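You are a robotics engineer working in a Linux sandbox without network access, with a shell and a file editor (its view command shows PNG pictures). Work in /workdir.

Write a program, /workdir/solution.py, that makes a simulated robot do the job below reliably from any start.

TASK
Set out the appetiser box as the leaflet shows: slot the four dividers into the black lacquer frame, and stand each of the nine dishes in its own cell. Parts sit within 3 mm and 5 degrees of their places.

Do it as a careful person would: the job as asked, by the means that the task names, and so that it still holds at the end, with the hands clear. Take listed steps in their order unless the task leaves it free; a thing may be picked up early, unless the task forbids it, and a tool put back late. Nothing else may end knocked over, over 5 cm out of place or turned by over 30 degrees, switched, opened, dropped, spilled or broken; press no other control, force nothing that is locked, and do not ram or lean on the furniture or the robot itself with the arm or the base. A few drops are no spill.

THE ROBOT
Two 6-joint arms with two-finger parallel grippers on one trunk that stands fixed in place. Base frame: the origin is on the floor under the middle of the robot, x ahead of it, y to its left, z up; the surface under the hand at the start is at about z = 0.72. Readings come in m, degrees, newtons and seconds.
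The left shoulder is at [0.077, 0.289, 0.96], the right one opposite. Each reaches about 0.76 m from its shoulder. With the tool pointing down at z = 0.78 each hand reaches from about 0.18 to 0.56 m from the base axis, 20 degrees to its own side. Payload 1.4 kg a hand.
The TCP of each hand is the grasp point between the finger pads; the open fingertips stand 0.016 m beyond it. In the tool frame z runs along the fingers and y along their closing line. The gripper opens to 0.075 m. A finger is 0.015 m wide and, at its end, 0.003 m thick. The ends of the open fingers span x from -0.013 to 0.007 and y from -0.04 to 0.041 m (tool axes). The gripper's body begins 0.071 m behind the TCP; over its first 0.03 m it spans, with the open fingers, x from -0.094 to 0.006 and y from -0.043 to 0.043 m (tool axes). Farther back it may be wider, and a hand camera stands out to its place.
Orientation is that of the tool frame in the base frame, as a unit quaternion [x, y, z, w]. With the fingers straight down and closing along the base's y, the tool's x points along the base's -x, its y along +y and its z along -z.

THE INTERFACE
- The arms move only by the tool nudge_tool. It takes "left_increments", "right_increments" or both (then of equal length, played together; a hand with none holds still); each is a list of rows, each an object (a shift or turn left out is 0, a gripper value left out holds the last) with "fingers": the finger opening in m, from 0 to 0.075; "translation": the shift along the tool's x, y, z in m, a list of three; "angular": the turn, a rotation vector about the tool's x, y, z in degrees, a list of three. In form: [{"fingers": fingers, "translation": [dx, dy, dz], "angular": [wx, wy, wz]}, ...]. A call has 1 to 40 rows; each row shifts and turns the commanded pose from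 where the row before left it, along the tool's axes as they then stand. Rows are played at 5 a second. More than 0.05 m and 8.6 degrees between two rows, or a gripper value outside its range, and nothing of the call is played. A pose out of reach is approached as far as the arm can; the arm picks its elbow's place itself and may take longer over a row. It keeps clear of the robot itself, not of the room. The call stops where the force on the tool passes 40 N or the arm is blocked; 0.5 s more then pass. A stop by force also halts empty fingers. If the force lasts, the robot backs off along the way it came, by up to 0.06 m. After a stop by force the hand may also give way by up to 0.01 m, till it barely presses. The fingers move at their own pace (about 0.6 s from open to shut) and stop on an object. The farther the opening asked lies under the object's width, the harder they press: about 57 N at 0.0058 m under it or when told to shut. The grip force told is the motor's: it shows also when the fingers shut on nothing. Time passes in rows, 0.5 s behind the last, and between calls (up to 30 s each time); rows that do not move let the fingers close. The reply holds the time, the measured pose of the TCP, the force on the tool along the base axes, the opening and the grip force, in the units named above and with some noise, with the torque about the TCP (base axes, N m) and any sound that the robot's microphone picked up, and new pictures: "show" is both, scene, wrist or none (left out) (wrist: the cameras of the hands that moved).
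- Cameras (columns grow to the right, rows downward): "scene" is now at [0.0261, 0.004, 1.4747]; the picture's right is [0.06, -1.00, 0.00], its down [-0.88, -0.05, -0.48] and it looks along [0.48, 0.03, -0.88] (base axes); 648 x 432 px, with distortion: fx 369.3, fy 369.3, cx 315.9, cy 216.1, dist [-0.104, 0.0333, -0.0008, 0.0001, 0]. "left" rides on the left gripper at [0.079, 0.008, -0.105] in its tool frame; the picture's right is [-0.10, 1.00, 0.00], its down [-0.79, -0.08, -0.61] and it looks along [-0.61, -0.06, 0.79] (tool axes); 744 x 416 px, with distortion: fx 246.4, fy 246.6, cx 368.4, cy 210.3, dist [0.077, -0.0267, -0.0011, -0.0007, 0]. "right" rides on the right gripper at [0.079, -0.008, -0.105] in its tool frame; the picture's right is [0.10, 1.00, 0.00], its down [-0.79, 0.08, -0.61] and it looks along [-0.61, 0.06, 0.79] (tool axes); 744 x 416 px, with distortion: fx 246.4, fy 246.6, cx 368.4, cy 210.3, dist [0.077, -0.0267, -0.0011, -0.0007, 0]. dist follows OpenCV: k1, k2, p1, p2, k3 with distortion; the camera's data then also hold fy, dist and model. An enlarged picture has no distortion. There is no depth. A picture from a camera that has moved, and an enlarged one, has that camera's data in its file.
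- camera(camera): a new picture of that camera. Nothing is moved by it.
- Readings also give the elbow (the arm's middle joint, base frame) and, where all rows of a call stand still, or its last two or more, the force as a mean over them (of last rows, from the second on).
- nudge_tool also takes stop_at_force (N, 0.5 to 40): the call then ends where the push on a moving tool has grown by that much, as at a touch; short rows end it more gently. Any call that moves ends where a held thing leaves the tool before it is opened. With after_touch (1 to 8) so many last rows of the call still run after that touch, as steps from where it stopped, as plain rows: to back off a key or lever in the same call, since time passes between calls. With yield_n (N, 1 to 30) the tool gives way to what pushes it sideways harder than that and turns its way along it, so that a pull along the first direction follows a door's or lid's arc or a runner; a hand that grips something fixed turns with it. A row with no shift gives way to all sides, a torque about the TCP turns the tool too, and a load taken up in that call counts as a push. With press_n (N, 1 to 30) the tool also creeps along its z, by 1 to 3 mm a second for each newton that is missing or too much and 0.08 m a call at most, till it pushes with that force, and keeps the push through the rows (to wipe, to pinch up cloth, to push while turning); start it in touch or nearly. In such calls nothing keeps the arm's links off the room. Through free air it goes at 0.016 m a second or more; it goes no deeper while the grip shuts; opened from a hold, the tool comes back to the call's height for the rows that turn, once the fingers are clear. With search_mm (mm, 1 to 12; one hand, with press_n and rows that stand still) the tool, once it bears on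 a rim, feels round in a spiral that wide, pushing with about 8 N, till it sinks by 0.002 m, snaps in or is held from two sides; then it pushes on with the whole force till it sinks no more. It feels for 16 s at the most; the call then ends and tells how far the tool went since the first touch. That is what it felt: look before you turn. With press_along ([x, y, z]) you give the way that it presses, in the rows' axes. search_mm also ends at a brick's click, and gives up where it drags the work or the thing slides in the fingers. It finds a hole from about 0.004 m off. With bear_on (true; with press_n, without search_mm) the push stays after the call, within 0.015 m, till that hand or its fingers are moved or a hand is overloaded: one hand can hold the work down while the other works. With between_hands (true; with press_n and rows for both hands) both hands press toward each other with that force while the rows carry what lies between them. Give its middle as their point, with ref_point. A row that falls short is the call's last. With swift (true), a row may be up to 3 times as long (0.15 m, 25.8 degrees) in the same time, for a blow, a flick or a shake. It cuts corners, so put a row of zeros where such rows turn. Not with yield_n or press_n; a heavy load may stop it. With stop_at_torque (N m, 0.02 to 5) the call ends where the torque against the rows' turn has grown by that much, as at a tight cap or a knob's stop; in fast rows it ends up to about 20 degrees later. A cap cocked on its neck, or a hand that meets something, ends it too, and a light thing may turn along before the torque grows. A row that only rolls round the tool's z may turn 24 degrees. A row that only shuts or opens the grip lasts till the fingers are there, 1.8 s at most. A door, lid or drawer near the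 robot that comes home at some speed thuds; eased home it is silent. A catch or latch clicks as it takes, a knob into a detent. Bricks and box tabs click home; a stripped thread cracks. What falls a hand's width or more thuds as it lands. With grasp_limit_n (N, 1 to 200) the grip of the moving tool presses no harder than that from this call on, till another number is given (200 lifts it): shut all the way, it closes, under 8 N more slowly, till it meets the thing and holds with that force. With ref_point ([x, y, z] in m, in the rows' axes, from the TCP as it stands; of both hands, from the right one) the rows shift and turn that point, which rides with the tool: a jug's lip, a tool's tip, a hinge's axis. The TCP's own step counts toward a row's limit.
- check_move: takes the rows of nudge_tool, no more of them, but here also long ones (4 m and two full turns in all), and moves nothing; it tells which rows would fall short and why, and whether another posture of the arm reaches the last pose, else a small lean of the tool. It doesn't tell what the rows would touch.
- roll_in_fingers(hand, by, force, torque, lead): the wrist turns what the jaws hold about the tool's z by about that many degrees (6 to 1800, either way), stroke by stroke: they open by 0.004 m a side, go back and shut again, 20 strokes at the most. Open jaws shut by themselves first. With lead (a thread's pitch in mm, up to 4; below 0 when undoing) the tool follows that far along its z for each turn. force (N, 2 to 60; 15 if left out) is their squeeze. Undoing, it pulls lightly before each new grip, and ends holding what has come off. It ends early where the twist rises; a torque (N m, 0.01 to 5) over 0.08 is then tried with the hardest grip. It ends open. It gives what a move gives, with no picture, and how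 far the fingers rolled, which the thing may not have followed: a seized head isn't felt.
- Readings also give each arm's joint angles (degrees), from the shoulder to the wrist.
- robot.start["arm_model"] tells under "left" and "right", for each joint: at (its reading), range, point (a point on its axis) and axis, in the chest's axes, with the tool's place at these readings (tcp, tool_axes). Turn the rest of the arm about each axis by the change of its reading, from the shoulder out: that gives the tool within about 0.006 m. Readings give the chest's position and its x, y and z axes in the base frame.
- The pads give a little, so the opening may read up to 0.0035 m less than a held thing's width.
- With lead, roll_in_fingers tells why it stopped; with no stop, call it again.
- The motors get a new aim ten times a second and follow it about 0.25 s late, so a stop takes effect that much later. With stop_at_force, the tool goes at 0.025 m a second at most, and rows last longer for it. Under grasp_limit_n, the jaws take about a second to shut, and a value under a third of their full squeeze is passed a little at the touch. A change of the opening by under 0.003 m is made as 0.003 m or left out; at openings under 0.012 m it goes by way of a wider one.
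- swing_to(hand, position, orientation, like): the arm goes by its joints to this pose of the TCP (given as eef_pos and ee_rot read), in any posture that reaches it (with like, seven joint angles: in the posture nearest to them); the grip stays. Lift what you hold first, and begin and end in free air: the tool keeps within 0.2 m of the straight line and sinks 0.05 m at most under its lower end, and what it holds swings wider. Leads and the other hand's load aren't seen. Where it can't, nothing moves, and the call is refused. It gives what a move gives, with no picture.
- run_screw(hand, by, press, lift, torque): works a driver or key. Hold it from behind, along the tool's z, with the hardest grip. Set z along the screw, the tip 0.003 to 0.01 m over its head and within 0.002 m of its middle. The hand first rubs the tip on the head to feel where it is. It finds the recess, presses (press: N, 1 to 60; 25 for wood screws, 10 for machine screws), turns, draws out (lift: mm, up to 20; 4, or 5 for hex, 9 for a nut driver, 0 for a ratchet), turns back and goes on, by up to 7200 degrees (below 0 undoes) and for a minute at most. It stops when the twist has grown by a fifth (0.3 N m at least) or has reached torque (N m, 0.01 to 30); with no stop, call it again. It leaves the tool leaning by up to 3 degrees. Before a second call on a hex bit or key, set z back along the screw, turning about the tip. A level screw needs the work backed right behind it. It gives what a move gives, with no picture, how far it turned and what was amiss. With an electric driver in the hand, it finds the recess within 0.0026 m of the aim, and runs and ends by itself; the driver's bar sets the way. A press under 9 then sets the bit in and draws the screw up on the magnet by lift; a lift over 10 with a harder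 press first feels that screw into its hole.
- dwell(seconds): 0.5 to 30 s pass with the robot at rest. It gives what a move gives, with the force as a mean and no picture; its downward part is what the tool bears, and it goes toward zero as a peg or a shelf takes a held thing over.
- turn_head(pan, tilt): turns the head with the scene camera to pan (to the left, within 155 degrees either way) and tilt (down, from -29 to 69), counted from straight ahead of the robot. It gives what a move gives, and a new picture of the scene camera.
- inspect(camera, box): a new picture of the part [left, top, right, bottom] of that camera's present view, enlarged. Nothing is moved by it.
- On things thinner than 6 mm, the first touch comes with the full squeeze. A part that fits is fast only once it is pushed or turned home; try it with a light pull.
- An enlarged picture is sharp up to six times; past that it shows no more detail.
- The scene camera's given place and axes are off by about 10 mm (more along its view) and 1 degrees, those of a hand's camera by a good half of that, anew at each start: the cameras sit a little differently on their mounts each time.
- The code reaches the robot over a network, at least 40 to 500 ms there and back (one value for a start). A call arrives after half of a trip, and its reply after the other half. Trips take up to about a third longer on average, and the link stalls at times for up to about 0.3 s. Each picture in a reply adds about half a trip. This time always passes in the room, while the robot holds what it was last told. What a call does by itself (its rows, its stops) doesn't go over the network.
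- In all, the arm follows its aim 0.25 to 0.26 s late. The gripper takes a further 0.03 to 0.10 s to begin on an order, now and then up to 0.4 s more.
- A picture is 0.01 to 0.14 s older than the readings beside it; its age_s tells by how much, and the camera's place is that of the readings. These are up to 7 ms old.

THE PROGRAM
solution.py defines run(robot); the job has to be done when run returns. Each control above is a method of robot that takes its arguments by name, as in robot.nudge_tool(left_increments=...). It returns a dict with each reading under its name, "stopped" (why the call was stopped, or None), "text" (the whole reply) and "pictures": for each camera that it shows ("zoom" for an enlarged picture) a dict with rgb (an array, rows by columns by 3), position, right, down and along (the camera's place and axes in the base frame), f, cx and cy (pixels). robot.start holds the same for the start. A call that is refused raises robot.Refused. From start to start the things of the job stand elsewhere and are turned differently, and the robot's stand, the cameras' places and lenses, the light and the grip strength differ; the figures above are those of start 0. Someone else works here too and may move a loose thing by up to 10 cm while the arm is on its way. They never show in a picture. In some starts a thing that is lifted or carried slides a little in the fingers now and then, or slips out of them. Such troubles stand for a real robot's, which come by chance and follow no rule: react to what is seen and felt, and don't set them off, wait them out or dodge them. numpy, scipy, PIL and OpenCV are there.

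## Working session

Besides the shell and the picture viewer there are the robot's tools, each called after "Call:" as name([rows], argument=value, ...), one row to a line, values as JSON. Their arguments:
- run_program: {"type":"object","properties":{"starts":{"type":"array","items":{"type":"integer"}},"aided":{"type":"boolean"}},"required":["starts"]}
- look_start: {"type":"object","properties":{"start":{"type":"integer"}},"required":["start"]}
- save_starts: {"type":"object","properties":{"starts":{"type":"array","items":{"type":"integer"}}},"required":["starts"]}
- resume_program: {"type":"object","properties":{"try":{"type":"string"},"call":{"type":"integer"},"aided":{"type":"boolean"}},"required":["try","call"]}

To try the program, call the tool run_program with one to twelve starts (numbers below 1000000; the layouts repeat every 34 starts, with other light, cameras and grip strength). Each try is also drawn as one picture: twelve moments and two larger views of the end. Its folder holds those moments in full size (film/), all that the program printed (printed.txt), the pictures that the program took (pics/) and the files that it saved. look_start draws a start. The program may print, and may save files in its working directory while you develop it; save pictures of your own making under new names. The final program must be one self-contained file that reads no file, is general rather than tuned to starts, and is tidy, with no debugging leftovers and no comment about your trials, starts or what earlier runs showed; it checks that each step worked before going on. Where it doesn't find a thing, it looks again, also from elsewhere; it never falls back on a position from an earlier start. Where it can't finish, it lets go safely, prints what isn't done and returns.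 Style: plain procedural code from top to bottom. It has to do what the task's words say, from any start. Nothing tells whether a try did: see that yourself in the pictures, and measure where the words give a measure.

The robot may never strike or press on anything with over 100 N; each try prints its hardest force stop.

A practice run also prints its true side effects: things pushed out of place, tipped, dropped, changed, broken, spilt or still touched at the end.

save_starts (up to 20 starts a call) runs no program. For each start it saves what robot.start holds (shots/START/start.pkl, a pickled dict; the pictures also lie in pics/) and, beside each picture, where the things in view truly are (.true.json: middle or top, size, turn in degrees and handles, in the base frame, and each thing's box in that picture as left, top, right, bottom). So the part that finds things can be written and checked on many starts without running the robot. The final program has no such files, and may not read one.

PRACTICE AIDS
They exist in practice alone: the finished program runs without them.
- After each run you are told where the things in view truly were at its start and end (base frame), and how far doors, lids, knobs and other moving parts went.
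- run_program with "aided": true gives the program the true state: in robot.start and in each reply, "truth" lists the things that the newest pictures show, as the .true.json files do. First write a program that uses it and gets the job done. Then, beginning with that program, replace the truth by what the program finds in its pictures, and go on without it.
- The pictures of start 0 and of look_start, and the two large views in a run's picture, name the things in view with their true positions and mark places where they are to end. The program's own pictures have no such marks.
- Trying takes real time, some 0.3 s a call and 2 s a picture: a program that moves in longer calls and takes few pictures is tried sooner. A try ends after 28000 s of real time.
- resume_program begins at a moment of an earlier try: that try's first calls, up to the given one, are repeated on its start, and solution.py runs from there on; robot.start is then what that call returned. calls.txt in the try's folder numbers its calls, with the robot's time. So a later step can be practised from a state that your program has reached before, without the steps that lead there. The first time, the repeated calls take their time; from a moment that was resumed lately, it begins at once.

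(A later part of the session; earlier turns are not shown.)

```bash
cd /workdir && cat dev/p5_bars.py dev/p6_survey.py
```

```text
# ---------------------------------------------------------------- the dividers

# Each slot is a colour, the turn of the divider in the frame and how far to its left the groove lies.
SLOTS = [("red", -90, GROOVE), ("red", -90, -GROOVE), ("pale", 0, -GROOVE), ("pale", 0, GROOVE)]
BAR_TINT = {"red": (-1.0, 0.7, 0.3), "pale": (-0.2, -0.4, -0.4)}
RACK_FOOT, RACK_SLOT = 0.004, 0.004
WALL = FRAME_TOP - FRAME_FLOOR
BAR_GRIP = tool_pose([0.052, 0.0, 0.025], tilt=6)
TOE_BOX = (230, 0, 478, 139)
BAR_SLIDE = np.array([0.008, 0.0001, 0.004, 0.001, 0.07, 0.001])


def bar_outline(eye, colour, foot=0.0):
    """A divider's origin is the middle of the lower edge of the end under the camera, its toe."""
    return box_outline([0, -BAR_THICK / 2, foot], [2 * BAR_HALF, BAR_THICK / 2, BAR_HEIGHT], eye, 0.002, BAR_TINT[colour])


def bar_top(eye, colour):
    edges = bar_outline(eye, colour)
    return edges[(edges[:, 2] > BAR_HEIGHT - 1e-4) & (np.abs(edges[:, 3]) > 0.9)]


def see_racked_bar(bot, hand, colour):
    views = [look(bot, hand), look(bot, hand, TOE_BOX)]
    calibrate_fingers(bot, views[0])
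    if not see(bot, views, lambda state: on_table(state[TARGET], RACK_FOOT),
               lambda eye: bar_outline(eye, colour, RACK_SLOT), (60, 0.5)):
        raise Trouble(f"the {colour} divider is not where it was")


def see_held_bar(bot, hand, views, colour, whole=True):
    """Once its ends are down between the walls, only the divider's upper edge tells where it is."""
    reading, outline = read_pose(bot.reply, hand), bar_outline if whole else bar_top
    return see(bot, views, lambda state: true_tool(state, hand, reading) @ in_hand(bot, state),
               lambda eye: outline(eye, colour), (25 if whole else 15, 0.4), (HELD, BAR_SLIDE * [whole, 1, 1, 1, 1, 1]), (60, 20))


def holds_bar(bot, hand):
    return bot.bar_from is not None and hand == "left" and 0.0015 < opening(bot, hand) < 0.008


def check_bar_held(bot, hand):
    if not holds_bar(bot, hand):
        raise Trouble("the divider is not in the fingers")


def close_on_bar(bot, hand, bar):
    seen = inv(bar) @ tool_now(bot, hand)
    bot.grasp = inv(tool_pose([seen[0, 3], 0.0, seen[2, 3]], tilt=tool_angles(seen)[1]))
    assume(bot, HELD, 0.0, [0.001, 0.0003, 0.001, 0.005, 0.007, 0.004])
    grip(bot, hand, 0.0, grasp_limit_n=200)
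    check_bar_held(bot, hand)


def take_bar(bot, hand, colour, middle):
    assume(bot, TARGET, np.r_[apply(on_table(middle), [-BAR_HALF, 0, 0])[:2], middle[2]], [0.007, 0.006, 0.025])
    travel(bot, hand, shifted(on_table(bot.state[TARGET], RACK_FOOT) @ BAR_GRIP, 0.07 * UP), 0.04)
    for height in (0.03, 0.0):
        move(bot, hand, shifted(on_table(bot.state[TARGET], RACK_FOOT) @ BAR_GRIP, height * UP), step=0.01)
        see_racked_bar(bot, hand, colour)
    bar = bot.bar_from = on_table(bot.state[TARGET], RACK_FOOT)
    close_on_bar(bot, hand, bar)
    carry(bot, hand, shifted(bar, 0.012 * UP), shifted(bar, 0.065 * UP), step=0.01)
    check_bar_held(bot, hand)


def seat_pose(state, slot):
    _, turn, offset = slot
    return on_table(state[FRAME]) @ pose(rotation=turned(turn)) @ pose([-BAR_HALF, offset, FRAME_FLOOR])


def steer_bar(bot, hand, slot, *places, step=0.01):
    """A place is the toe's x, y and z from its seat, and the divider's yaw, tilt and roll."""
    carry(bot, hand, *[seat_pose(bot.state, slot) @ pose(p[:3], turned(*p[3:])) for p in places], step=step)
    check_bar_held(bot, hand)


def watch_frame(bot, hand):
    """Puts the idle hand where its camera sees the frame from the side."""
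    yaw = -65 * SIDE[hand]
    centre = on_table(bot.state[FRAME], 0.225)[:3, 3]
    travel(bot, hand, tool_pose(centre - 0.235 * turned(yaw)[:, 0], yaw, 33), 0.075)


def side_view(bot, hand):
    view = look_at(bot, hand, frame_corners(bot))
    if not see_frame(bot, [view]):
        raise Trouble("the frame is not where it was")
    return view


def measure_bar(bot, hand, slot, in_air=False):
    """The place of the held divider, from both hands' cameras."""
    own = [look(bot, hand, TOE_BOX), look(bot, hand)]
    see_frame(bot, own[::-1])
    side = side_view(bot, OTHER[hand])
    bot.cov[HELD, HELD] += np.diag(np.square(BAR_SLIDE * [in_air, 1, 1, 1, 1, 1])) / 100
    seen = [see_held_bar(bot, hand, views, slot[0], in_air) for views in ([side], own)]
    if not any(seen):
        raise Trouble("the held divider can't be made out")
    T = inv(seat_pose(bot.state, slot)) @ held_now(bot, hand)
    place = np.r_[T[:3, 3], tool_angles(T @ pose(rotation=FINGERS_DOWN))]
    note('   bar', mm(place), 'held', mm(np.r_[bot.state[HELD][:3], np.degrees(bot.state[HELD][3:])]), [int(x) for x in seen + [in_air]], bot.reply[hand + '_ft_force'])
    return place


def feel_in(bot, hand, slot, start, end, swing, rock=0.0):
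    """Eases the divider from one place to another, swinging to and fro and rocked so that its low corner leads."""
    phase = np.linspace(0, 4 * np.pi, 38)
    places = np.linspace(start, end, len(phase)) + np.outer(np.sin(phase), swing)
    places[:-1, 5] -= rock * np.cos(phase[:-1])
    steer_bar(bot, hand, slot, *places)


def engage_bar(bot, hand, slot):
    """The toe sideways into its groove, then the other end down into its own; tells whether both are in."""
    depth = WALL - 0.009
    steer_bar(bot, hand, slot, [0.01, 0, depth + 0.05, 0, 10, 0], [0.01, 0, depth + 0.02, 0, 10, 0], step=0.03)
    measure_bar(bot, hand, slot, True)
    steer_bar(bot, hand, slot, [0.01, 0, depth, 0, 10, 0], step=0.004)
    for size in (0.003, 0.004, 0.005):
        feel_in(bot, hand, slot, [0.004, 0, depth, 0, 10, 0], [-0.003, 0, depth, 0, 10, 0], [0, size, 0, 0, 0, 0])
        if measure_bar(bot, hand, slot)[0] < 0.0028:
            break
    else:
        return False
    steer_bar(bot, hand, slot, [-0.004, 0, depth, 0, 7, 0], [-0.004, 0, depth, 0, 4, 0], step=0.002)
    for size, tilt, push in ((1.2, 3.0, 0.005), (1.7, 1.5, 0.007), (2.2, 1.5, 0.009)):
        feel_in(bot, hand, slot, [-push, 0, depth, 0, tilt, 0], [-push, 0, depth, 0, -0.5, 0], [0, 0, 0, size, 0, 0], 4)
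        place = measure_bar(bot, hand, slot)
        if place[2] + 2 * BAR_HALF * max(0, np.sin(np.radians(place[4]))) < WALL - 0.004:
            return True
    return False


def press_home(bot, hand, slot):
    """Presses the divider down and lets go; tells whether it sits. If not, it is gripped anew."""
    def lying(state):
        return seat_pose(state, slot) @ twist(state[HELD])

    feel_in(bot, hand, slot, [0, 0, 0.012, 0, 0, 0], [0, 0, -0.003, 0, -0.5, 0], [0.003, 0, 0, 0, 0, 0])
    grip(bot, hand, 0.02)
    side = side_view(bot, OTHER[hand])
    assume(bot, HELD, 0.0, [0.0005, 0.0003, 0.008, 0.01, 0.05, 0.001])
    seen = see(bot, [side], lying, lambda eye: bar_top(eye, slot[0]), (30, 0.5), None, (40, 15))
    ends = apply(twist(bot.state[HELD]), [[0, 0, 0], [2 * BAR_HALF, 0, 0]])[:, 2]
    note('   home', seen, (1000 * ends).round(1), bot.reply[hand + '_ft_force'])
    if seen and ends.max() < 0.0055:
        return True
    move(bot, hand, lying(bot.state) @ BAR_GRIP, step=0.005)
    close_on_bar(bot, hand, lying(bot.state))
    return False


def set_bar(bot, slot):
    """The left hand, on the rack's side, sets a divider while the right one watches."""
    colour = slot[0]
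    watch_frame(bot, "right")
    side_view(bot, "right")
    if not holds_bar(bot, "left"):
        if not bot.bars[colour]:
            raise Trouble(f"no {colour} divider is to be seen in the rack")
        take_bar(bot, "left", colour, min(bot.bars[colour], key=lambda middle: middle[1]))
    for _ in range(4):
        if engage_bar(bot, "left", slot) and any(press_home(bot, "left", slot) for _ in range(2)):
            bot.seated.append(slot)
            bot.bar_from = None
            return
        carry(bot, "left", shifted(held_now(bot, "left"), 0.035 * UP), step=0.005)
    raise Trouble(f"the {colour} divider won't go into its grooves")


# ---------------------------------------------------------------- finding things on the table

CELL = 0.002
GRID = np.stack(np.meshgrid(np.arange(0.10, 0.90, CELL), np.arange(-0.68, 0.68, CELL), indexing="ij"), -1)
SHADE_RED_YELLOW = np.array([[1 / 3, 1 / 3, 1 / 3], [1, -1, 0], [0.5, 0.5, -1]])
DISH_COLOURS = {  # lightness, redness and yellowness of the food, then of the bowl; in the leaflet's order
    "edamame": (-0.58, -0.47, 0.43, -0.23, -0.10, -0.10),
    "tofu": (0.22, -0.08, -0.12, -0.90, -0.20, -0.55),
    "pumpkin": (-0.72, 0.36, 1.18, -1.15, -0.22, 0.33),
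    "black bean": (-1.33, 0.06, -0.07, -0.77, 0.13, 0.71),
    "radish": (0.18, -0.04, -0.12, -0.83, 0.41, 0.21),
    "roe": (-0.81, 0.86, 0.90, -1.38, 0.51, 0.40),
    "omelette": (-0.39, 0.14, 0.88, -1.18, 0.31, 0.47),
    "cucumber": (-0.12, -0.19, 0.17, -0.63, 0.19, 0.01),
    "plum": (-0.76, 0.73, 0.11, -0.85, -0.50, -0.38)}
BAR_ON_CORK = {"red": [(0, 4, -2)], "pale": [(5, 0, 0), (0, -6, -3)]}  # mixes of those in which a divider stands out


def top_view(bot, view, height):
    """The picture laid onto a level plane over the table, in log colours less the table's own."""
    points = apply(inv(true_camera(bot, bot.state, view)), np.dstack([GRID, np.full(GRID.shape[:2], TABLE + height)]))
    pixels = project(view, points)
    valid = is_clear(view, pixels) & (norm(points[..., :2], axis=2) < 1.75 * points[..., 2])
    colours = sample(np.log(view.rgb.astype(np.float32) + 10), pixels)
    middle = valid & (np.abs(GRID - [0.55, 0]) < [0.24, 0.56]).all(2)
    bright = colours[middle] if middle.any() else colours[0]
    bright = bright[bright.sum(1) >= np.percentile(bright.sum(1), 35)]
    return (colours - np.median(bright, 0)) * valid[..., None], valid


def peaks(score, least, apart):
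    """Grid indices of the local maxima, best first."""
    size = 2 * int(apart / CELL) + 1
    found = np.argwhere((score > least) & (score == cv2.dilate(score, np.ones((size, size)))))
    return tuple(found[np.argsort(-score[tuple(found.T)])].T)


def ring_mean(image, inner, outer):
    reach = int(outer / CELL) + 1
    radius = CELL * np.hypot(*np.mgrid[-reach:reach + 1, -reach:reach + 1])
    ring = np.float32((radius >= inner) & (radius <= outer))
    return cv2.filter2D(np.float32(image), -1, ring / ring.sum())


def strip_means(image, turn, length, width, offsets):
    """For each place, the means over turned strips that lie at offsets (along, across) from it."""
    axes, reach = turned(turn)[:2, :2], int(length / 2 / CELL) + 3
    local = CELL * np.moveaxis(np.mgrid[-reach:reach + 1, -reach:reach + 1], 0, -1) @ axes
    strip = np.clip(([length / 2, width / 2] - np.abs(local)) / CELL + 0.5, 0, 1).prod(2)
    mean = cv2.filter2D(np.float32(image), -1, strip / strip.sum())
    return [cv2.warpAffine(mean, np.c_[np.eye(2), -(axes @ offset)[::-1] / CELL], mean.shape[::-1]) for offset in offsets]


def roundness(colours):
    """For each place, how well the colour edges around it follow a dish's rim: 1 at best, 0 by chance."""
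    gx, gy = (cv2.Sobel(colours, -1, *order, scale=1 / 8) for order in ((0, 1), (1, 0)))
    energy = (gx * gx + gy * gy).sum(2) + 0.06**2
    x, y = CELL * np.mgrid[-15:16, -15:16]
    ring = np.exp(-0.5 * ((np.hypot(x, y) - 0.0235) / 0.0025) ** 2 + 2j * np.arctan2(y, x))
    ring /= np.abs(ring).sum()
    return (cv2.filter2D((gx * gx - gy * gy).sum(2) / energy, -1, ring.real)
            + cv2.filter2D(2 * (gx * gy).sum(2) / energy, -1, ring.imag))


def colour_distance(seen, colours):
    """In standard deviations, allowing for shade, for contrast and for how much of the bowl shows."""
    colours = np.array(colours)
    ways = np.array([0.3 * np.array([1, 0, 0, 1, 0, 0]), 0.12 * colours, 0.2 * colours * [0, 0, 0, 0, 1, 1]])
    cov = ways.T @ ways + np.diag(np.square([0.10, 0.04, 0.06, 0.14, 0.05, 0.07]))
    return np.sqrt((((seen - colours) @ inv(cov)) * (seen - colours)).sum(1))


def find_dishes(bot, view, foot=0.0):
    """The dishes that the picture shows: for each name, where it stands and how sure that is."""
    colours, valid = top_view(bot, view, foot + DISH_RIM)
    round_ = roundness(colours) * (ring_mean(valid, 0, 0.028) > 0.8)
    spots = peaks(round_, 0.3, 0.024)
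    seen = np.hstack([ring_mean(colours, *ring)[spots] @ SHADE_RED_YELLOW.T for ring in ((0, 0.014), (0.019, 0.025))])
    sure = np.array([12 * round_[spots] - colour_distance(seen, c) for c in DISH_COLOURS.values()])
    names = list(DISH_COLOURS)
    return {names[i]: (GRID[spots][j], sure[i, j])
            for i, j in zip(*linear_sum_assignment(-np.maximum(sure, 0))) if sure[i, j] > 1.0}


def find_frame(bot, view):
    """The x, y and turn of the dark square, or None."""
    colours, valid = top_view(bot, view, FRAME_TOP / 2)
    dark = np.clip(-colours.mean(2) - 0.5, 0, 1) + 0.5 * ~valid
    turns, scores = np.arange(-45, 45, 3), []
    for turn in turns:
        sides = []
        for wall in (turn, turn + 90):
            a, b, c, d = strip_means(dark, wall, 0.21, 0.014, [(0, -0.138), (0, -0.104), (0, 0.104), (0, 0.138)])
            sides += [b - a, c - d]
        scores.append(np.mean(sides, 0) + np.min(sides, 0))
    turn, *spot = np.unravel_index(np.argmax(scores), np.shape(scores))
    return np.r_[GRID[tuple(spot)], np.radians(turns[turn])] if np.max(scores) > 0.7 else None


def find_bars(bot, view, colour):
    """The x, y and turn of the middle of each divider of that colour that stands in the cork rack."""
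    colours = top_view(bot, view, BAR_HEIGHT)[0] @ SHADE_RED_YELLOW.T
    turns, scores = np.arange(-12, 13, 2), []
    for turn in turns:
        strips = [strip_means(colours @ mix, turn, 0.02, 0.004, [(0, 0), (0, 0.012), (0, -0.012)]) for mix in BAR_ON_CORK[colour]]
        ridge = np.clip(np.min([line - np.maximum(left, right) for line, left, right in strips], 0), 0, 1)
        whole, = strip_means(ridge, turn, 2 * BAR_HALF, 0.002, [(0, 0)])
        ahead, behind = strip_means(ridge, turn, 0.03, 0.002, [(BAR_HALF + 0.02, 0), (-BAR_HALF - 0.02, 0)])
        scores.append(whole - 0.25 * (ahead + behind))
    score, turn, bars = np.max(scores, 0), turns[np.argmax(scores, 0)], []
    score *= gaps(flat(GRID.reshape(-1, 2)), frame_prism(bot.state[FRAME])).reshape(score.shape) > 0
    for spot in zip(*peaks(score, 0.7, 0.02)):
        if all(np.abs((GRID[spot] - bar[:2]) @ turned(turn[spot])[:2, :2] / [0.22, 0.04]).max() > 1 for bar in bars):
            bars.append(np.r_[GRID[spot], np.radians(turn[spot])])
    return bars


def find_table_edge(bot, view, nearest):
    """How far ahead the table begins: the first long edge on this side of the nearest thing on it."""
    colours = top_view(bot, view, 0.0)[0][:, np.abs(GRID[0, :, 1]) < 0.4]
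    contrast = np.median(norm(colours[8:] - colours[:-8], axis=2), axis=1)
    edges = GRID[:-8, 0, 0][(contrast > 0.6) & (GRID[:-8, 0, 0] < nearest)]
    return edges.max() if len(edges) else nearest


def find_bare_table(bot, view):
    """Spots where a dish would stand on bare table."""
    colours, valid = top_view(bot, view, 0.0)
    bare = valid & (np.abs(cv2.blur(colours, (3, 3)) @ SHADE_RED_YELLOW.T) < [0.7, 0.15, 0.2]).all(2)
    bare = (ring_mean(bare, 0, 0.045) > 0.99) & (GRID[..., 0] > bot.table_edge + 0.06)
    return GRID[::10, ::10][bare[::10, ::10]]
```

```bash
cd /workdir && cat dev/p7_plan.py dev/p8_dishes.py
```

```text
# ---------------------------------------------------------------- keeping clear

CAMERA_BODY = np.array([[x, y, z] for x, z in ((0.098, -0.118), (0.088, -0.101), (0.072, -0.098), (0.04, -0.1))
                        for y in (-0.015, 0.015)])
GRIPPER_BODY = np.array([[x, y, -0.071] for x in np.linspace(-0.094, 0.014, 5) for y in (-0.043, 0, 0.043)])


def prism(place, half=(0, 0), radius=0.0, top=0.0):
    """A thing on the table: a rectangle, grown by a radius, up to a height."""
    return SimpleNamespace(pose=on_table(np.r_[place, 0][:3]), half=np.array(half), radius=radius, top=top)


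def dish_prism(spot):
    return prism(spot, radius=DISH_RADIUS, top=FRAME_FLOOR + DISH_TOP)


def frame_prism(place):
    return prism(place, (FRAME_HALF, FRAME_HALF), top=FRAME_TOP)


def rack_prisms(bot):
    return ([prism(place, (0.125, 0.026), top=0.008) for place in bot.rack]
            + [prism(place, (BAR_HALF, BAR_THICK / 2), top=0.028) for places in bot.bars.values() for place in places])


def gaps(points, thing):
    """How far points of the room are from a thing; below 0 inside it."""
    local = (points - thing.pose[:3, 3]) @ thing.pose[:3, :3]
    beyond = np.abs(local[:, :2]) - thing.half
    beside = norm(np.maximum(beyond, 0), axis=1) + np.minimum(beyond.max(1), 0) - thing.radius
    above = local[:, 2] - thing.top
    return np.where((beside > 0) & (above > 0), np.hypot(beside, above), np.maximum(beside, above))


def clearance(T, width, things):
    """The least gap between the open hand and the table or the things on it."""
    fingers = [finger_corners(width, side) for side in (-1, 1)]
    points = apply(T, np.vstack([CAMERA_BODY, GRIPPER_BODY, *fingers, *[(f[:2] + f[[5, 2]]) / 2 for f in fingers]]))
    return min([points[:, 2].min() - TABLE] + [gaps(points, thing).min() for thing in things])


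def flat(spots):
    return np.c_[spots, np.full(len(spots), TABLE)]


def foot_height(bot, spot):
    return FRAME_FLOOR * (gaps(flat([spot]), frame_prism(bot.state[FRAME]))[0] < 0)


# ---------------------------------------------------------------- bringing the frame within reach

WORK_AREA = np.array([[0.35, -0.045, -0.2], [0.445, 0.025, 0.2]])  # least and most x, y and turn
FRAME_EDGE = np.vstack([edge([FRAME_HALF, -FRAME_HALF - 0.006, 0], [FRAME_HALF, FRAME_HALF + 0.006, 0], 20)[:, :3]
                        @ turned(90 * quarter).T for quarter in range(4)])


def within_reach(place):
    return bool(((WORK_AREA[0] < place) & (place < WORK_AREA[1])).all())


def swept(way):
    return np.vstack([apply(on_table(place), FRAME_EDGE) for place in way])


def in_the_way(way, thing, margin):
    """Whether the frame ends too near a thing, or comes too near it and nearer than it began."""
    first, least, last = (gaps(points, thing).min() for points in way)
    return last < margin or least < min(margin, first - 0.002)


def plan_drag(bot):
    """The frame's places on its way to the work area, and the dishes that must make room."""
    start, options = bot.state[FRAME], []
    for x in (0.37, 0.39, 0.41, 0.43):
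        for y in (-0.03, -0.01, 0.01):
            for corner in ((0.5, 0.5, 0.5), (0.2, 0.8, 0.3), (0, 1, 0), (0, 1, 1), (0.8, 0.2, 0.5)):
                goal = np.array([x, y, 0.0])
                way = np.vstack([np.linspace(start, start + corner * (goal - start), 9)[:-1],
                                 np.linspace(start + corner * (goal - start), goal, 9)])
                points = swept(way[:1]), swept(way), swept(way[-1:])
                blocking = [name for name, spot in bot.dishes.items() if in_the_way(points, dish_prism(spot), 0.018)]
                faults = sum(in_the_way(points, thing, 0.012) for thing in rack_prisms(bot))
                overhang = max(0.0, bot.table_edge + 0.01 - points[1][:, 0].min())
                length = norm(np.diff(way[:, :2], axis=0), axis=1).sum()
                options.append((10 * faults + 300 * overhang + len(blocking) + 4 * length + 8 * (x + y), way, blocking))
    return min(options, key=lambda option: option[0])[1:]


def plan_wall_grip(bot, way):
    """The hand and the pinch on a wall that take the frame farthest along its way, and how far."""
    things = [dish_prism(spot) for spot in bot.dishes.values()] + rack_prisms(bot)
    pull, options = heading(way[-1] - way[0]), []
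    for hand, quarter, along, yaw, tilt in product(SIDE, range(4), (-0.07, 0, 0.07), (0, 180), (0, 12, 24, 36)):
        wall = pose(rotation=turned(90 * quarter)) @ tool_pose([along, FRAME_HALF - 0.0045, FRAME_TOP], yaw, tilt)
        poses = [on_table(place) @ wall for place in way]
        if leeway(hand, shifted(poses[0], 0.08 * UP)) < 8 or clearance(poses[0], 0.036, things) < 0.006:
            continue
        count = next((i for i, T in enumerate(poses) if leeway(hand, T) < 10), len(way))
        lever = abs((poses[0][:2, 3] - way[0][:2]) @ turned(pull)[:2, 1])
        options.append((count - 10 * lever - 10 * abs(along) - tilt / 30, count, hand, wall))
    _, count, hand, wall = max(options, key=lambda option: option[0], default=(0, 0, None, None))
    if count < 3:
        raise Trouble("no wall of the frame can be gripped")
    return hand, wall, count


def drag_frame(bot, way):
    hand, wall, count = plan_wall_grip(bot, way)
    note('   drag', hand, count, wall[:3, 3], tool_angles(wall).round(), way[0], way[8], way[-1])
    travel(bot, hand, shifted(on_table(way[0]) @ wall, 0.08 * UP), 0.036)
    for height in (0.03, 0.0):
        if not see_frame(bot, [look(bot, hand)]) or norm(bot.state[FRAME][:2] - way[0][:2]) > 0.02:
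            raise Trouble("the frame is not where it was")
        move(bot, hand, shifted(on_table(bot.state[FRAME]) @ wall, height * UP), step=0.01)
    if not 0.005 < grip(bot, hand, 0.0, grasp_limit_n=200) < 0.012:
        raise Trouble("the fingers did not close on the frame's wall")
    move(bot, hand, *[on_table(place) @ wall for place in way[1:count]], step=0.01)
    end = on_table(way[count - 1]) @ wall
    note('   lag', mm((end - tool_now(bot, hand))[:3, 3]), bot.reply[hand + '_ft_force'])
    frame = tool_now(bot, hand) @ inv(wall)
    assume(bot, FRAME, np.r_[frame[:2, 3], np.radians(heading(frame[:, 0]))], [0.006, 0.006, 0.06])
    grip(bot, hand, 0.026)
    move(bot, hand, shifted(tool_now(bot, hand), 0.08 * UP), step=0.015)
    see_frame(bot, [look(bot, hand)])
    note('   dragged', bot.state[FRAME])


# ---------------------------------------------------------------- the dishes

PITCH = 2 * GROOVE
CELLS = {name: PITCH * np.array([1 - i // 3, 1 - i % 3]) for i, name in enumerate(DISH_COLOURS)}
DISH_GRIP_HEIGHT, DISH_SQUEEZE, DISH_CARRY = 0.040, 28, 0.07
DISH_TILTS = (0, 5, 10, 15, 20, 25, 30, 35, 40, 45, 50, 55, 60, 63)
DISH_SLIDE = (0.003, 0.0005, 0.003, 0.01, 0.06, 0.001)


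def rim_outline(eye):
    angle = np.linspace(0, 2 * np.pi, 60, endpoint=False)
    out = np.c_[np.cos(angle), np.sin(angle), 0 * angle]
    return np.vstack([np.hstack([radius * out + DISH_RIM * UP, way * np.cross(UP, out), 0 * out])
                      for radius, way in ((DISH_RADIUS, 1), (DISH_INNER, -1))])


def cell_spot(bot, name):
    return apply(on_table(bot.state[FRAME]), np.r_[CELLS[name], 0])[:2]


def see_dish(bot, camera, place, slack=None):
    close = look_at(bot, camera, apply(place(bot.state), box_corners([-0.032, -0.032, 0.03], [0.032, 0.032, 0.045])))
    return see(bot, [close], place, rim_outline, (30, 0.5), slack, (60, 30, 14))


def see_standing_dish(bot, camera, foot):
    return see_dish(bot, camera, lambda state: on_table(state[TARGET], foot))


def see_held_dish(bot, hand):
    reading = read_pose(bot.reply, hand)
    return see_dish(bot, hand, lambda state: true_tool(state, hand, reading) @ in_hand(bot, state), (HELD, DISH_SLIDE))


def viewpoints(hand, spot):
    """Poses from which the hand's camera sees a spot of the table well."""
    out = spot - ARM_BASE[hand]
    tilt = np.clip((norm(out) - 0.44) * 190, 0, 30)
    over = ARM_BASE[hand] + min(norm(out), 0.605) * out / norm(out)
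    poses = [tool_pose(np.r_[over - 0.02 * turned(heading(out) + swing)[:2, 0], TABLE + height], heading(out) + swing, tilt)
             for swing, height in ((0, 0.13), (-40, 0.13), (40, 0.13), (0, 0.18), (-90, 0.13), (90, 0.13))]
    return [T for T in poses if leeway(hand, T) > 0][:3]


def examine(bot, hand, name):
    """Brings the hand's camera over a dish and measures where it and its neighbours stand now."""
    spot = bot.dishes[name]
    foot = foot_height(bot, spot)
    for T in viewpoints(hand, spot):
        travel(bot, hand, T, 0.075)
        seen = find_dishes(bot, look(bot, hand), foot)
        if name in seen and norm(seen[name][0] - spot) < 0.04:
            bot.dishes.update({other: at for other, (at, sure) in seen.items() if sure > 3 and norm(at - spot) < 0.2})
            assume(bot, TARGET, np.r_[seen[name][0], 0], [0.003, 0.003, 0.001])
            if see_standing_dish(bot, hand, foot):
                bot.dishes[name] = bot.state[TARGET][:2].copy()
                return
    raise Trouble(f"the {name} dish is not where it was")


def dish_grip(spot, foot, yaw, tilt):
    """At a steep tilt the fingers take the dish nearer their ends, which gains reach."""
    short = np.clip((tilt - 40) * 0.0005, 0, 0.011)
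    return on_table(np.r_[spot, np.radians(yaw)], foot) @ tool_pose([-short, 0, DISH_GRIP_HEIGHT], tilt=tilt)


def best_dish_grip(hand, spot, foot, tilt, width, things):
    """The worth and yaw of the roomiest grip at this tilt, or None."""
    options = []
    for swing in range(-90, 91, 10):
        yaw = heading(spot - ARM_BASE[hand]) + swing
        T = dish_grip(spot, foot, yaw, tilt)
        room = min(leeway(hand, T), leeway(hand, shifted(T, DISH_CARRY * UP)))
        gap = clearance(T, width, things) if room > (2 if tilt > 55 else 8) else 0
        if gap > 0.004:
            options.append((min(room, 20) / 20 + min(gap, 0.012) / 0.004 - (swing / 70) ** 2, yaw))
    return max(options, default=None)


def plan_carry(bot, hand, name, spots, tilts):
    """The first of the spots that the dish can be taken to, with the tilt and both yaws for it."""
    start = bot.dishes[name]
    others = [dish_prism(at) for other, at in bot.dishes.items() if other != name] + rack_prisms(bot)

    def grip_at(spot, tilt):
        foot = foot_height(bot, spot)
        frame = prism(bot.state[FRAME], (FRAME_HALF, FRAME_HALF), top=FRAME_TOP - 0.012 * (foot > 0))
        return best_dish_grip(hand, spot, foot, tilt, 0.062 if foot else 0.07, others + [frame])

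    picks = {tilt: grip_at(start, tilt) for tilt in tilts}
    for spot in spots:
        pairs = [(tilt, pick, grip_at(spot, tilt)) for tilt, pick in picks.items() if pick]
        options = [(pick[0] + put[0] - tilt / 15, tilt, pick[1], put[1]) for tilt, pick, put in pairs if put]
        if options:
            _, tilt, take_yaw, put_yaw = max(options)
            return SimpleNamespace(spot=spot, tilt=tilt, take_yaw=take_yaw, put_yaw=put_yaw)
    return None


def take_dish(bot, hand, name, yaw, tilt):
    foot = foot_height(bot, bot.dishes[name])
    width = 0.063 if foot else 0.07
    over = max(0.028, 0.0015 * tilt - 0.01)

    def goal(height):
        return dish_grip(bot.state[TARGET][:2], foot + height, yaw, tilt)

    move(bot, hand, goal(max(over, 0.06)), goal(over), fingers=width)
    if not see_standing_dish(bot, hand, foot):
        raise Trouble(f"the {name} dish has gone from under the hand")
    move(bot, hand, goal(0.02), goal(0.0), step=0.008)
    if tilt <= 30 and not see_standing_dish(bot, hand, foot):
        raise Trouble(f"the {name} dish is not between the fingers")
    close_on_dish(bot, hand, foot)


def close_on_dish(bot, hand, foot):
    yaw, tilt, _ = tool_angles(tool_now(bot, hand))
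    seen = inv(on_table(np.r_[bot.state[TARGET][:2], np.radians(yaw)], foot)) @ tool_now(bot, hand)
    note('   close', mm(np.r_[seen[:3, 3], tool_angles(seen)]))
    seen[1, 3] = 0.0
    bot.grasp = inv(seen)
    assume(bot, HELD, 0.0, [0.001, 0.0005, 0.001, 0.01, 0.01, 0.001])
    grip(bot, hand, 0.0, grasp_limit_n=DISH_SQUEEZE)
    if not holds_dish(bot, hand):
        raise Trouble("the fingers did not close on a dish")


def holds_dish(bot, hand):
    return abs(opening(bot, hand) - 2 * DISH_RADIUS) < 0.005


def carry_dish(bot, hand, *goals, step=0.03):
    arrived = carry(bot, hand, *goals, step=step)
    if not holds_dish(bot, hand):
        raise Trouble("the dish has slipped from the fingers")
    return arrived


def bring_dish(bot, hand, stand):
    """Lifts the held dish over its neighbours and brings it to 3 cm above where it is to stand."""
    start = held_now(bot, hand)
    carry_dish(bot, hand, shifted(start, 0.01 * UP), step=0.005)
    over = [shifted(T, (TABLE + DISH_CARRY - T[2, 3]) * UP) for T in (start, stand)]
    if not (carry_dish(bot, hand, *over) and carry_dish(bot, hand, shifted(stand, 0.03 * UP), step=0.015)):
        raise Trouble("the hand was stopped on its way with a dish")


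def stand_dish(bot, hand, name, stand):
    """Eases the held dish down the last millimetres, lets go and rises."""
    carry_dish(bot, hand, shifted(stand, 0.004 * UP), shifted(stand, -0.003 * UP), step=0.003)
    bot.dishes[name] = held_now(bot, hand)[:2, 3]
    grip(bot, hand, 0.063 if foot_height(bot, stand[:2, 3]) else 0.07)
    move(bot, hand, shifted(tool_now(bot, hand), 0.04 * UP), step=0.01)


def put_in_cell(bot, hand, name, yaw, aim):
    """Steers the held dish by eye to the middle of its cell, plus aim, and stands it there."""
    def stand(trim, height=0.0):
        return on_table(np.r_[cell_spot(bot, name) + aim + trim, np.radians(yaw)], FRAME_FLOOR + height)

    def miss():
        frame_seen = see_frame(bot, [look(bot, hand)], held_now(bot, hand))
        bot.cov[HELD, HELD] += np.diag(np.square(DISH_SLIDE)) / 50
        dish_seen = see_held_dish(bot, hand)
        note('   miss', mm((stand(0.0) - held_now(bot, hand))[:3, 3]), 'held', mm(np.r_[bot.state[HELD][:3], np.degrees(bot.state[HELD][3:])]), frame_seen, dish_seen)
        return frame_seen, (stand(0.0) - held_now(bot, hand))[:2, 3]

    trim = np.zeros(2)
    bring_dish(bot, hand, stand(trim))
    if not miss()[0]:
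        raise Trouble("the frame is not where it was")
    for _ in range(3):
        carry_dish(bot, hand, stand(trim, 0.004), step=0.008)
        error = miss()[1]
        if norm(error) < 0.001:
            break
        trim += 0.7 * error
    stand_dish(bot, hand, name, stand(trim))


def put_on_spot(bot, hand, name, yaw, spot):
    stand = on_table(np.r_[spot, np.radians(yaw)], foot_height(bot, spot))
    bring_dish(bot, hand, stand)
    stand_dish(bot, hand, name, stand)


def move_dish(bot, hand, name, plan, aim=None):
    """Carries out a plan, into the cell if an aim is given. After a setback the dish goes back where it stood."""
    take_dish(bot, hand, name, plan.take_yaw, plan.tilt)
    origin = bot.dishes.pop(name)
    try:
        if aim is None:
            put_on_spot(bot, hand, name, plan.put_yaw, plan.spot)
        else:
            put_in_cell(bot, hand, name, plan.put_yaw, aim)
    except Trouble:
        if holds_dish(bot, hand):
            put_on_spot(bot, hand, name, plan.take_yaw, origin)
        raise


def parking_spots(bot, name, keep_clear):
    """Bare spots in easy reach, away from other things and from the points to keep clear; nearest first."""
    spots = bot.bare
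    others = [dish_prism(at) for other, at in bot.dishes.items() if other != name]
    for thing in others + rack_prisms(bot) + [frame_prism(bot.state[FRAME])]:
        spots = spots[gaps(flat(spots), thing) > DISH_RADIUS + 0.03]
    spots = spots[norm(spots[:, None] - keep_clear[:, :2], axis=2).min(1, initial=1.0) > DISH_RADIUS + 0.035]
    reach = np.min([norm(spots - base, axis=1) for base in ARM_BASE.values()], axis=0)
    cost = norm(spots - bot.dishes[name], axis=1) + 3 * np.maximum(np.abs(reach - 0.4) - 0.08, 0)
    return [spots[i] for i in np.argsort(cost) if 0.26 < reach[i] < 0.54]


def put_aside(bot, name, keep_clear, hand=None):
    """Moves a dish to a free spot; where its neighbours leave no room for the hand, one of them goes first."""
    spot = bot.dishes[name]
    if hand is None:
        hand = min(SIDE, key=lambda hand: norm(spot - ARM_BASE[hand]))
        examine(bot, hand, name)
    plan = plan_carry(bot, hand, name, parking_spots(bot, name, keep_clear), DISH_TILTS)
    note('   aside', name, hand, plan)
    if plan is None:
        lane = np.linspace(spot, spot + 0.17 * (ARM_BASE[hand] - spot) / norm(ARM_BASE[hand] - spot), 9)
        loose = {other: norm(lane - at, axis=1).min() for other, at in bot.dishes.items()
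                 if other != name and not foot_height(bot, at)}
        if min(loose.values(), default=1.0) > 0.09:
            raise Trouble(f"the {name} dish is out of reach")
        name = min(loose, key=loose.get)
        examine(bot, hand, name)
        plan = plan_carry(bot, hand, name, parking_spots(bot, name, np.vstack([keep_clear, flat(lane)])), DISH_TILTS)
        note('   aside first', name, hand, plan)
        if plan is None:
            raise Trouble(f"there is no room to grip the {name} dish")
    move_dish(bot, hand, name, plan)


def set_dish(bot, name, aim):
    """Takes a dish to its cell or, if the hand can't do that in one go, nearer to it."""
    spot, cell = bot.dishes[name], cell_spot(bot, name)
    hand = min(SIDE, key=lambda hand: max(norm(cell - ARM_BASE[hand]), norm(spot - ARM_BASE[hand])))
    examine(bot, hand, name)
    plan = plan_carry(bot, hand, name, [cell], DISH_TILTS[:7])
    note('   set', name, hand, plan)
    if plan is None:
        put_aside(bot, name, flat([spot]), hand)
    else:
        move_dish(bot, hand, name, plan, aim)
```

```bash
cd /workdir && cat dev/p9_main.py dev/dbg.py dev/e12.py; cat tools/mk.sh; cat tools/sum.py; ls runs | tail -30; nproc; free -g
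```

```text
# ---------------------------------------------------------------- looking over the table

HEAD_TURNS = ((0, 58), (-22, 52), (22, 52), (0, 68))


def travel(bot, hand, goal, fingers=None):
    """Takes the hand up, then over the things on the table."""
    here = tool_now(bot, hand)
    raised = [shifted(T, max(0.0, TABLE + 0.11 - T[2, 3]) * UP) for T in (here, goal)]
    move(bot, hand, raised[0])
    if not move(bot, hand, raised[1], goal, step=0.045, fingers=None if holds_bar(bot, hand) else fingers):
        raise Trouble(f"the {hand} hand was stopped on its way")


def park(bot, hand):
    rest = tool_pose([0.22, 0.45 * SIDE[hand], 1.0], 20 * SIDE[hand])
    if norm(tool_now(bot, hand)[:3, 3] - rest[:3, 3]) > 0.04:
        travel(bot, hand, rest, 0.075)


def turn_head(bot, turn):
    if bot.head != turn:
        bot.reply, bot.head = bot.robot.turn_head(pan=turn[0], tilt=turn[1]), turn
    return look(bot, "scene")


def table_views(bot):
    """Pictures of the table: from the head in several turns, then from each hand."""
    for turn in HEAD_TURNS:
        yield turn_head(bot, turn)
    for hand, side in SIDE.items():
        for yaw in (25 * side, -10 * side, -45 * side):
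            travel(bot, hand, tool_pose(np.r_[ARM_BASE[hand] + 0.36 * turned(yaw)[:2, 0], 0.98], yaw), 0.075)
            yield look(bot, hand)
        park(bot, hand)


def locate_frame(bot, view):
    place = find_frame(bot, view)
    if place is None:
        return False
    shift = place - bot.state[FRAME]
    shift[2] = np.radians(wrapped(np.degrees(shift[2]), 90))
    if norm(shift[:2]) > 0.025 or abs(shift[2]) > 0.1:
        assume(bot, FRAME, bot.state[FRAME] + shift if bot.seated else place, [0.012, 0.012, 0.05])
    return see_frame(bot, [view, look_at(bot, view.camera, frame_corners(bot))])


def add_finds(bot, view):
    """Adds the dishes and racked dividers that are still missing; tells whether all are found now."""
    for foot in (0.0, FRAME_FLOOR):
        for name, (spot, _) in find_dishes(bot, view, foot).items():
            if foot_height(bot, spot) == foot and all(norm(spot - at) > 0.035 for at in bot.dishes.values()):
                bot.dishes.setdefault(name, spot)
    racked = [colour for colour, _, _ in SLOTS[len(bot.seated) + holds_bar(bot, "left"):]]
    for colour in BAR_TINT:
        bot.bars[colour] = max(bot.bars[colour], find_bars(bot, view, colour)[:racked.count(colour)], key=len)
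    return len(bot.dishes) == len(CELLS) and sum(map(len, bot.bars.values())) == len(racked)


def survey(bot):
    """Finds everything anew, looking from one place after another until nothing is missing."""
    for hand in SIDE:
        park(bot, hand)
    bot.cov[MOUNT["scene"], MOUNT["scene"]] += spread(0.003, 0.05)
    bot.dishes, bot.bars, frame_seen = {}, {colour: [] for colour in BAR_TINT}, False
    for view in table_views(bot):
        frame_seen = frame_seen or locate_frame(bot, view)
        if frame_seen and add_finds(bot, view):
            break
    note('   survey', view.camera, bot.head, len(bot.dishes), [len(b) for b in bot.bars.values()], bot.state[FRAME])
    if not frame_seen:
        raise Trouble("the frame is not to be seen")
    for hand in SIDE:
        park(bot, hand)
    if view.camera != "scene" or bot.head != HEAD_TURNS[0]:
        view = turn_head(bot, HEAD_TURNS[0])
    if not bot.seated and not holds_bar(bot, "left"):
        bot.rack = [place for places in bot.bars.values() for place in places]
    if bot.table_edge is None:
        nearest = min([spot[0] - DISH_RADIUS for spot in bot.dishes.values()] + [frame_corners(bot)[:, 0].min()])
        bot.table_edge = find_table_edge(bot, view, nearest)
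    bot.bare = find_bare_table(bot, view)


def calibration_poses(hand, centre):
    out, side = centre - ARM_BASE[hand], SIDE[hand]
    for aside, swing, short, height, lean in ((0, 0, 0.15, 0.21, 60), (15, -45, 0.07, 0.15, 50), (-4, 35, 0.07, 0.15, 50)):
        spot = ARM_BASE[hand] + min(norm(out) - short, 0.47) * turned(heading(out) + aside * side)[:2, 0]
        tilt = lean - heading([norm(centre - spot) + 0.24, height + 0.05])
        yield tool_pose(np.r_[spot, TABLE + height], heading(out) + swing * side, tilt, -swing * side / 5)


def calibrate_arm(bot, hand):
    """Looks at the frame from several sides, which tells how far off the arm's readings are."""
    seen = 0
    for T in calibration_poses(hand, bot.state[FRAME][:2]):
        travel(bot, hand, T, 0.075)
        view = look(bot, hand)
        calibrate_fingers(bot, view)
        seen += see_frame(bot, [view, look_at(bot, hand, frame_corners(bot), 25)])
    park(bot, hand)
    if seen < 2:
        raise Trouble(f"the {hand} hand's camera does not find the frame")
    bot.calibrated.add(hand)


# ---------------------------------------------------------------- the job

SETBACKS, CORRECTIONS, TOLERANCE = 7, 3, 0.003


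def new_bot(robot):
    """All that is known of the robot and the table."""
    state, cov = first_belief()
    lens = {camera: make_view(picture, camera) for camera, picture in robot.start["pictures"].items()}
    command = {hand: read_pose(robot.start, hand) for hand in SIDE}
    bot = SimpleNamespace(
        robot=robot, reply=robot.start, state=state, cov=cov, lens=lens, command=command, head=None,
        mount={hand: inv(command[hand]) @ lens[hand].pose for hand in SIDE},
        last_look={hand: lens[hand].pose for hand in SIDE}, calibrated=set(), grasp=np.eye(4),
        table_edge=None, bare=None, rack=[], bars={}, bar_from=None, seated=[],
        dishes={}, corrections=dict.fromkeys(CELLS, 0), standing=set())
    for hand in SIDE:
        calibrate_fingers(bot, lens[hand])
    return bot


def bring_frame(bot):
    """Draws the frame to where both hands reach all of it, moving dishes that are in its way."""
    for _ in range(12):
        if bot.seated or holds_bar(bot, "left") or within_reach(bot.state[FRAME]):
            return
        way, blocking = plan_drag(bot)
        note('== frame', bot.state[FRAME], blocking)
        if blocking:
            put_aside(bot, blocking[0], swept(way))
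        else:
            drag_frame(bot, way)
        survey(bot)
    raise Trouble("the frame is still out of reach")


def dish_miss(bot, name):
    """The way from the middle of its cell to a dish as the head sees it, or None if it is not in there."""
    if name not in bot.dishes:
        raise Trouble(f"the {name} dish is not to be seen")
    if norm(bot.dishes[name] - cell_spot(bot, name)) > 0.02:
        return None
    assume(bot, TARGET, np.r_[bot.dishes[name], 0], [0.003, 0.003, 0.001])
    if not see_standing_dish(bot, "scene", FRAME_FLOOR):
        return None
    note('   HEAD', name, mm(np.r_[(bot.state[TARGET][:2] - cell_spot(bot, name)) @ on_table(bot.state[FRAME])[:2, :2], 0]))
    return bot.state[TARGET][:2] - cell_spot(bot, name)


def serve_dish(bot, name):
    """Works on a dish until it is seen to stand in its place; tells whether anything had to be moved."""
    bot.standing.discard(name)
    for moves in range(8):
        miss, corrections = dish_miss(bot, name), bot.corrections[name]
        if miss is not None and norm(miss) < TOLERANCE * (0.7 + 0.3 * min(corrections / CORRECTIONS, 1)):
            bot.standing.add(name)
            return moves > 0
        note('==', name, bot.state[FRAME])
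        bot.corrections[name] += miss is not None
        set_dish(bot, name, -0.4 * miss if miss is not None and norm(miss) < 0.004 else np.zeros(2))
        survey(bot)
    raise Trouble(f"the {name} dish won't stand in its place")


def do_job(bot):
    """Goes on from wherever the job stands, in the leaflet's order."""
    survey(bot)
    for hand in SIDE:
        if hand not in bot.calibrated:
            calibrate_arm(bot, hand)
            survey(bot)
    bring_frame(bot)
    for slot in SLOTS[len(bot.seated):]:
        note('== bar', slot, bot.state[FRAME])
        set_bar(bot, slot)
        survey(bot)
    while any([serve_dish(bot, name) for name in CELLS]):
        pass


def back_off(bot):
    """Opens each hand, unless it has a divider, and raises it."""
    for hand in SIDE:
        if not holds_bar(bot, hand):
            grip(bot, hand, min(max(opening(bot, hand) + 0.011, 0.024), 0.075))
        here = tool_now(bot, hand)
        move(bot, hand, shifted(here, max(0.0, TABLE + 0.11 - here[2, 3]) * UP), step=0.01)


def give_up(bot):
    """Takes a held divider back to the rack, parks the hands and tells what is left."""
    if holds_bar(bot, "left"):
        carry(bot, "left", shifted(bot.bar_from, 0.08 * UP), shifted(bot.bar_from, 0.02 * UP))
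        carry(bot, "left", bot.bar_from, step=0.004)
        bot.bar_from = None
        back_off(bot)
    left = [f"a {colour} divider" for colour, _, _ in SLOTS[len(bot.seated):]]
    print("Not done:", ", ".join(left + [f"the {name} dish" for name in CELLS if name not in bot.standing]))


def run(robot):
    bot = new_bot(robot)
    for _ in range(SETBACKS):
        try:
            do_job(bot)
            print("The four dividers are in and the nine dishes stand in their cells.")
            return
        except (Trouble, robot.Refused) as trouble:
            print("Setback:", trouble)
            back_off(bot)
    give_up(bot)
import pickle,sys
np.set_printoptions(precision=4,suppress=True,linewidth=170)
DBG={'n':0,'save':True,'keep':True,'log':None,'short':[]}
def note(*a):
    if DBG['log'] is None: print(*a)
    else: print(*a,file=DBG['log'],flush=True)
def debug(views,fit,outline,surprise,guess,expected,jump,spans):
    f=sys._getframe(2); tag=f.f_code.co_name
    if tag=='see_dish': tag=f.f_back.f_code.co_name
    tag=tag[4:]+'_'+views[0].camera[0]
    DBG['n']+=1
    if DBG.get('say',1): note(f"   [{DBG['n']}] {tag} found={fit.found} share={fit.share:.2f} surprise={surprise[0]:.1f}/{surprise[1]:.1f}")
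    if not DBG['save']: return
    E=outline(inv(fit.pose)[:3,3])
    if DBG.get('keep') and (fit.share<0.62 or surprise[1]>4): pickle.dump(dict(views=[{k:(cv2.imencode('.png',x)[1] if k in('rgb','hidden') else x) for k,x in vars(v).items() if k!='tone'} for v in views],E=E,guess=guess,expected=expected,jump=jump,spans=spans,fit=vars(fit)),open(f"f{DBG['n']:03d}_{tag}.pkl",'wb'))
    for i,v in enumerate(views):
        im=(255*(v.rgb/255.)**0.7).astype(np.uint8)[...,::-1].copy()
        X=apply(fit.pose,E[:,:3]); uv=project(v,X[X[:,2]>0.02]); ok=is_clear(v,uv)
        for u,o in zip(uv,ok):
            if (np.abs(u)<2000).all(): cv2.circle(im,tuple(np.round(u*16).astype(int).tolist()),12,(0,255,0) if o else (255,0,255),-1,cv2.LINE_AA,4)
        cv2.imwrite(f"d{DBG['n']:03d}_{tag}{i}.jpg",im,[cv2.IMWRITE_JPEG_QUALITY,80])
def truth(r,name): return [t for t in r['truth'] if name in t['name']]
def mm(p): return np.r_[np.array(p[:3])*1000,p[3:]].round(2)
class Proxy:
    def __init__(s,r): s.r=r; s.n=0; s.start=r.start; s.Refused=r.Refused
    def __getattr__(s,k):
        def call(**a):
            s.n+=1; f=sys._getframe(1); names=[]
            while f and len(names)<5: names.append(f.f_code.co_name); f=f.f_back
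            r=getattr(s.r,k)(**a)
            if 'truth' in r: s.truth=r['truth']
            if k=='nudge_tool':
                h='left' if 'left_increments' in a else 'right'
                extra=[l for l in r['text'].split('\n') if l and not l.startswith(('time_s','left_','right_','chest','head pan','left joints allow','right joints allow','stopped in'))]
                note(f"      #{s.n} {r['time_s']}s {h[0]} {[n for n in names if n not in('play','move','carry','<genexpr>','<listcomp>')][:2]} {len(a[h+'_increments'])} p={r[h+'_eef_pos']} w={r[h+'_width']} g={r[h+'_finger_force']} F={r[h+'_ft_force']}",'STOP '+str(r['stopped']) if r['stopped'] else '','TEXT '+' '.join(extra) if extra else '')
            return r
        return call
job=run
def run(robot):
    global print
    DBG['log']=open('log.txt','w'); plain=print
    def both(*a,**k):
        plain(*a,**k)
        if 'file' not in k: plain('PRINT',*a,file=DBG['log'],flush=True)
    print=both
    job(Proxy(robot))
#!/bin/bash
cd /workdir; cat dev/p[0-9]_*.py dev/dbg.py dev/$1.py > solution.py
import sys,glob,re
for d in sorted(glob.glob(f'/workdir/runs/{sys.argv[1]}_start{sys.argv[2] if len(sys.argv)>2 else ""}*')):
    out=[]; head={}
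    for l in open(d+'/log.txt'):
        l=l.strip()
        if l.startswith('== bar'): out.append(l[9:10].upper()+':')
        elif l.startswith('== frame'): out.append('F')
        elif l.startswith('== '): out.append(l[3:6])
        elif l.startswith('bar '):
            g=[[float(x) for x in re.findall(r'-?\d+\.?\d*',t)] for t in re.findall(r'\[([^\]]*)\]',l)]
            out.append(f'A({g[1][0]:.0f},{g[1][2]:.0f},{g[1][4]:.0f})' if g[2][2] else 't' if g[0][4]>6 else 'h')
        elif l.startswith('home'):
            v=[float(x) for x in re.findall(r'-?\d+\.?\d*',l)]; out.append(f'={max(v[:2]):.0f}'+('' if 'True' in l else '?'))
        elif l.startswith('aside'): out.append('a')
        elif l.startswith('miss') and 'False' in l: out.append('m?')
        elif l.startswith('survey') and not l.startswith('survey scene (0, 58)'): out.append('S<'+l[7:30]+'>')
        elif l.startswith('HEAD'):
            v=[float(x) for x in re.findall(r'-?\d+\.?\d*',l)]; head[l[5:8]]=(v[0]**2+v[1]**2)**.5
        elif l.startswith('PRINT'): out.append('!'+l[6:50].replace('Setback: ','')+'!')
        elif l.startswith('#') and ('STOP' in l or 'TEXT' in l): out.append('<'+l.split()[0]+' '+re.search(r"\['(\w+)",l).group(1)+' '+re.split('STOP |TEXT ',l)[1].replace('stopped in ','')[:52]+'>')
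    print(d.split('start')[1],' '.join(out),'| head max %.1f'%max(head.values(),default=0))
019_start53
019_start59
020_start34
020_start53
021_start34
021_start36
021_start37
021_start42
021_start53
021_start59
022_start42
023_start34
023_start36
023_start42
023_start53
024_start34
024_start36
024_start42
025_start102
025_start103
025_start105
025_start106
025_start107
025_start108
025_start109
025_start111
025_start112
025_start113
025_start114
025_start115
2
               total        used        free      shared  buff/cache   available
Mem:               3           0           3           0           0           3
Swap:              0           0           0
```

```bash
cd /workdir && ls -ld --time-style=full-iso runs/024* runs/025* | awk '{print $6,$7,$9}'; ls runs/025_start109 | head -20; tail -3 runs/025_start103/calls.txt; tail -2 runs/025_start105/calls.txt; df -h /workdir | tail -1; cat tools/o2.py tools/mont.py; grep -c . runs/025_start109/log.txt
```

```text
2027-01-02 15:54:07.416846502 runs/024_start34
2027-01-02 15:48:52.504838539 runs/024_start36
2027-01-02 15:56:16.036849754 runs/024_start42
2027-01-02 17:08:34.668959467 runs/025_start102
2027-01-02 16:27:19.680896881 runs/025_start103
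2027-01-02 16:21:13.276887616 runs/025_start105
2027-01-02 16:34:08.604907222 runs/025_start106
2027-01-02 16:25:44.356894471 runs/025_start107
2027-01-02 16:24:08.412892044 runs/025_start108
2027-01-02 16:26:38.772895847 runs/025_start109
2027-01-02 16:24:01.540891871 runs/025_start111
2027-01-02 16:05:42.324864074 runs/025_start112
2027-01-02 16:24:26.940892513 runs/025_start113
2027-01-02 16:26:20.228895378 runs/025_start114
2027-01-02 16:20:09.896886013 runs/025_start115
calls.txt
d001_frame_s0.jpg
d001_frame_s1.jpg
d002_frame_l0.jpg
d002_frame_l1.jpg
d003_frame_l0.jpg
d003_frame_l1.jpg
d004_frame_l0.jpg
d004_frame_l1.jpg
d005_frame_s0.jpg
d005_frame_s1.jpg
d006_frame_r0.jpg
d006_frame_r1.jpg
d007_frame_r0.jpg
d007_frame_r1.jpg
d008_frame_r0.jpg
d008_frame_r1.jpg
d009_frame_s0.jpg
d009_frame_s1.jpg
d010_standing_dish_l0.jpg
572 971.0 s inspect
573 971.5 s inspect
574 972.1 s inspect
469 728.3 s inspect
470 728.7 s inspect
/dev/vda        252G  6.6G   75G   9% /
import json,glob,sys
for f in sorted(glob.glob('/workdir/dev/p[0-9]_*.py'))+['/workdir/dev/dbg.py']: exec(open(f).read())
DBG['save']=False
def load(path,cam=None):
    j=json.load(open(path+'.json')); j['rgb']=cv2.imread(path+'.png')[...,::-1].copy()
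    return make_view(j,cam or path.split('_')[-1])
def overlay(v,T,E,name='/workdir/tmp/a.png',sc=1):
    im=(255*(v.rgb/255.)**0.7).astype(np.uint8)[...,::-1].copy(); im=cv2.resize(im,None,fx=sc,fy=sc,interpolation=cv2.INTER_CUBIC)
    X=apply(T,E[:,:3]); uv=project(v,X[X[:,2]>0.02]); ok=is_clear(v,uv)
    for u,o in zip((uv+0.5)*sc-0.5,ok):
        if (np.abs(u)<3000).all(): cv2.circle(im,tuple(np.round(u*16).astype(int).tolist()),12,(0,255,0) if o else (255,0,255),-1,cv2.LINE_AA,4)
    if name: cv2.imwrite(name,im)
    return im
import sys,cv2,numpy as np
# usage: mont.py cols scale gamma files...
cols=int(sys.argv[1]); sc=float(sys.argv[2]); g=float(sys.argv[3])
import os
if os.path.exists("/workdir/tmp/a.png"): os.remove("/workdir/tmp/a.png")
ims=[cv2.imread(f) for f in sys.argv[4:] if os.path.exists(f) or print("missing",f)]
ims=[cv2.resize(i,None,fx=sc,fy=sc,interpolation=cv2.INTER_AREA if sc<1 else cv2.INTER_CUBIC) for i in ims]
H=max(i.shape[0] for i in ims); W=max(i.shape[1] for i in ims)
rows=(len(ims)+cols-1)//cols
out=np.zeros((rows*H,cols*W,3),np.uint8)
for k,i in enumerate(ims):
    out[k//cols*H:k//cols*H+i.shape[0],k%cols*W:k%cols*W+i.shape[1]]=(255*(i/255.)**g).astype(np.uint8)
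cv2.imwrite('/workdir/tmp/a.png',out)
611
```

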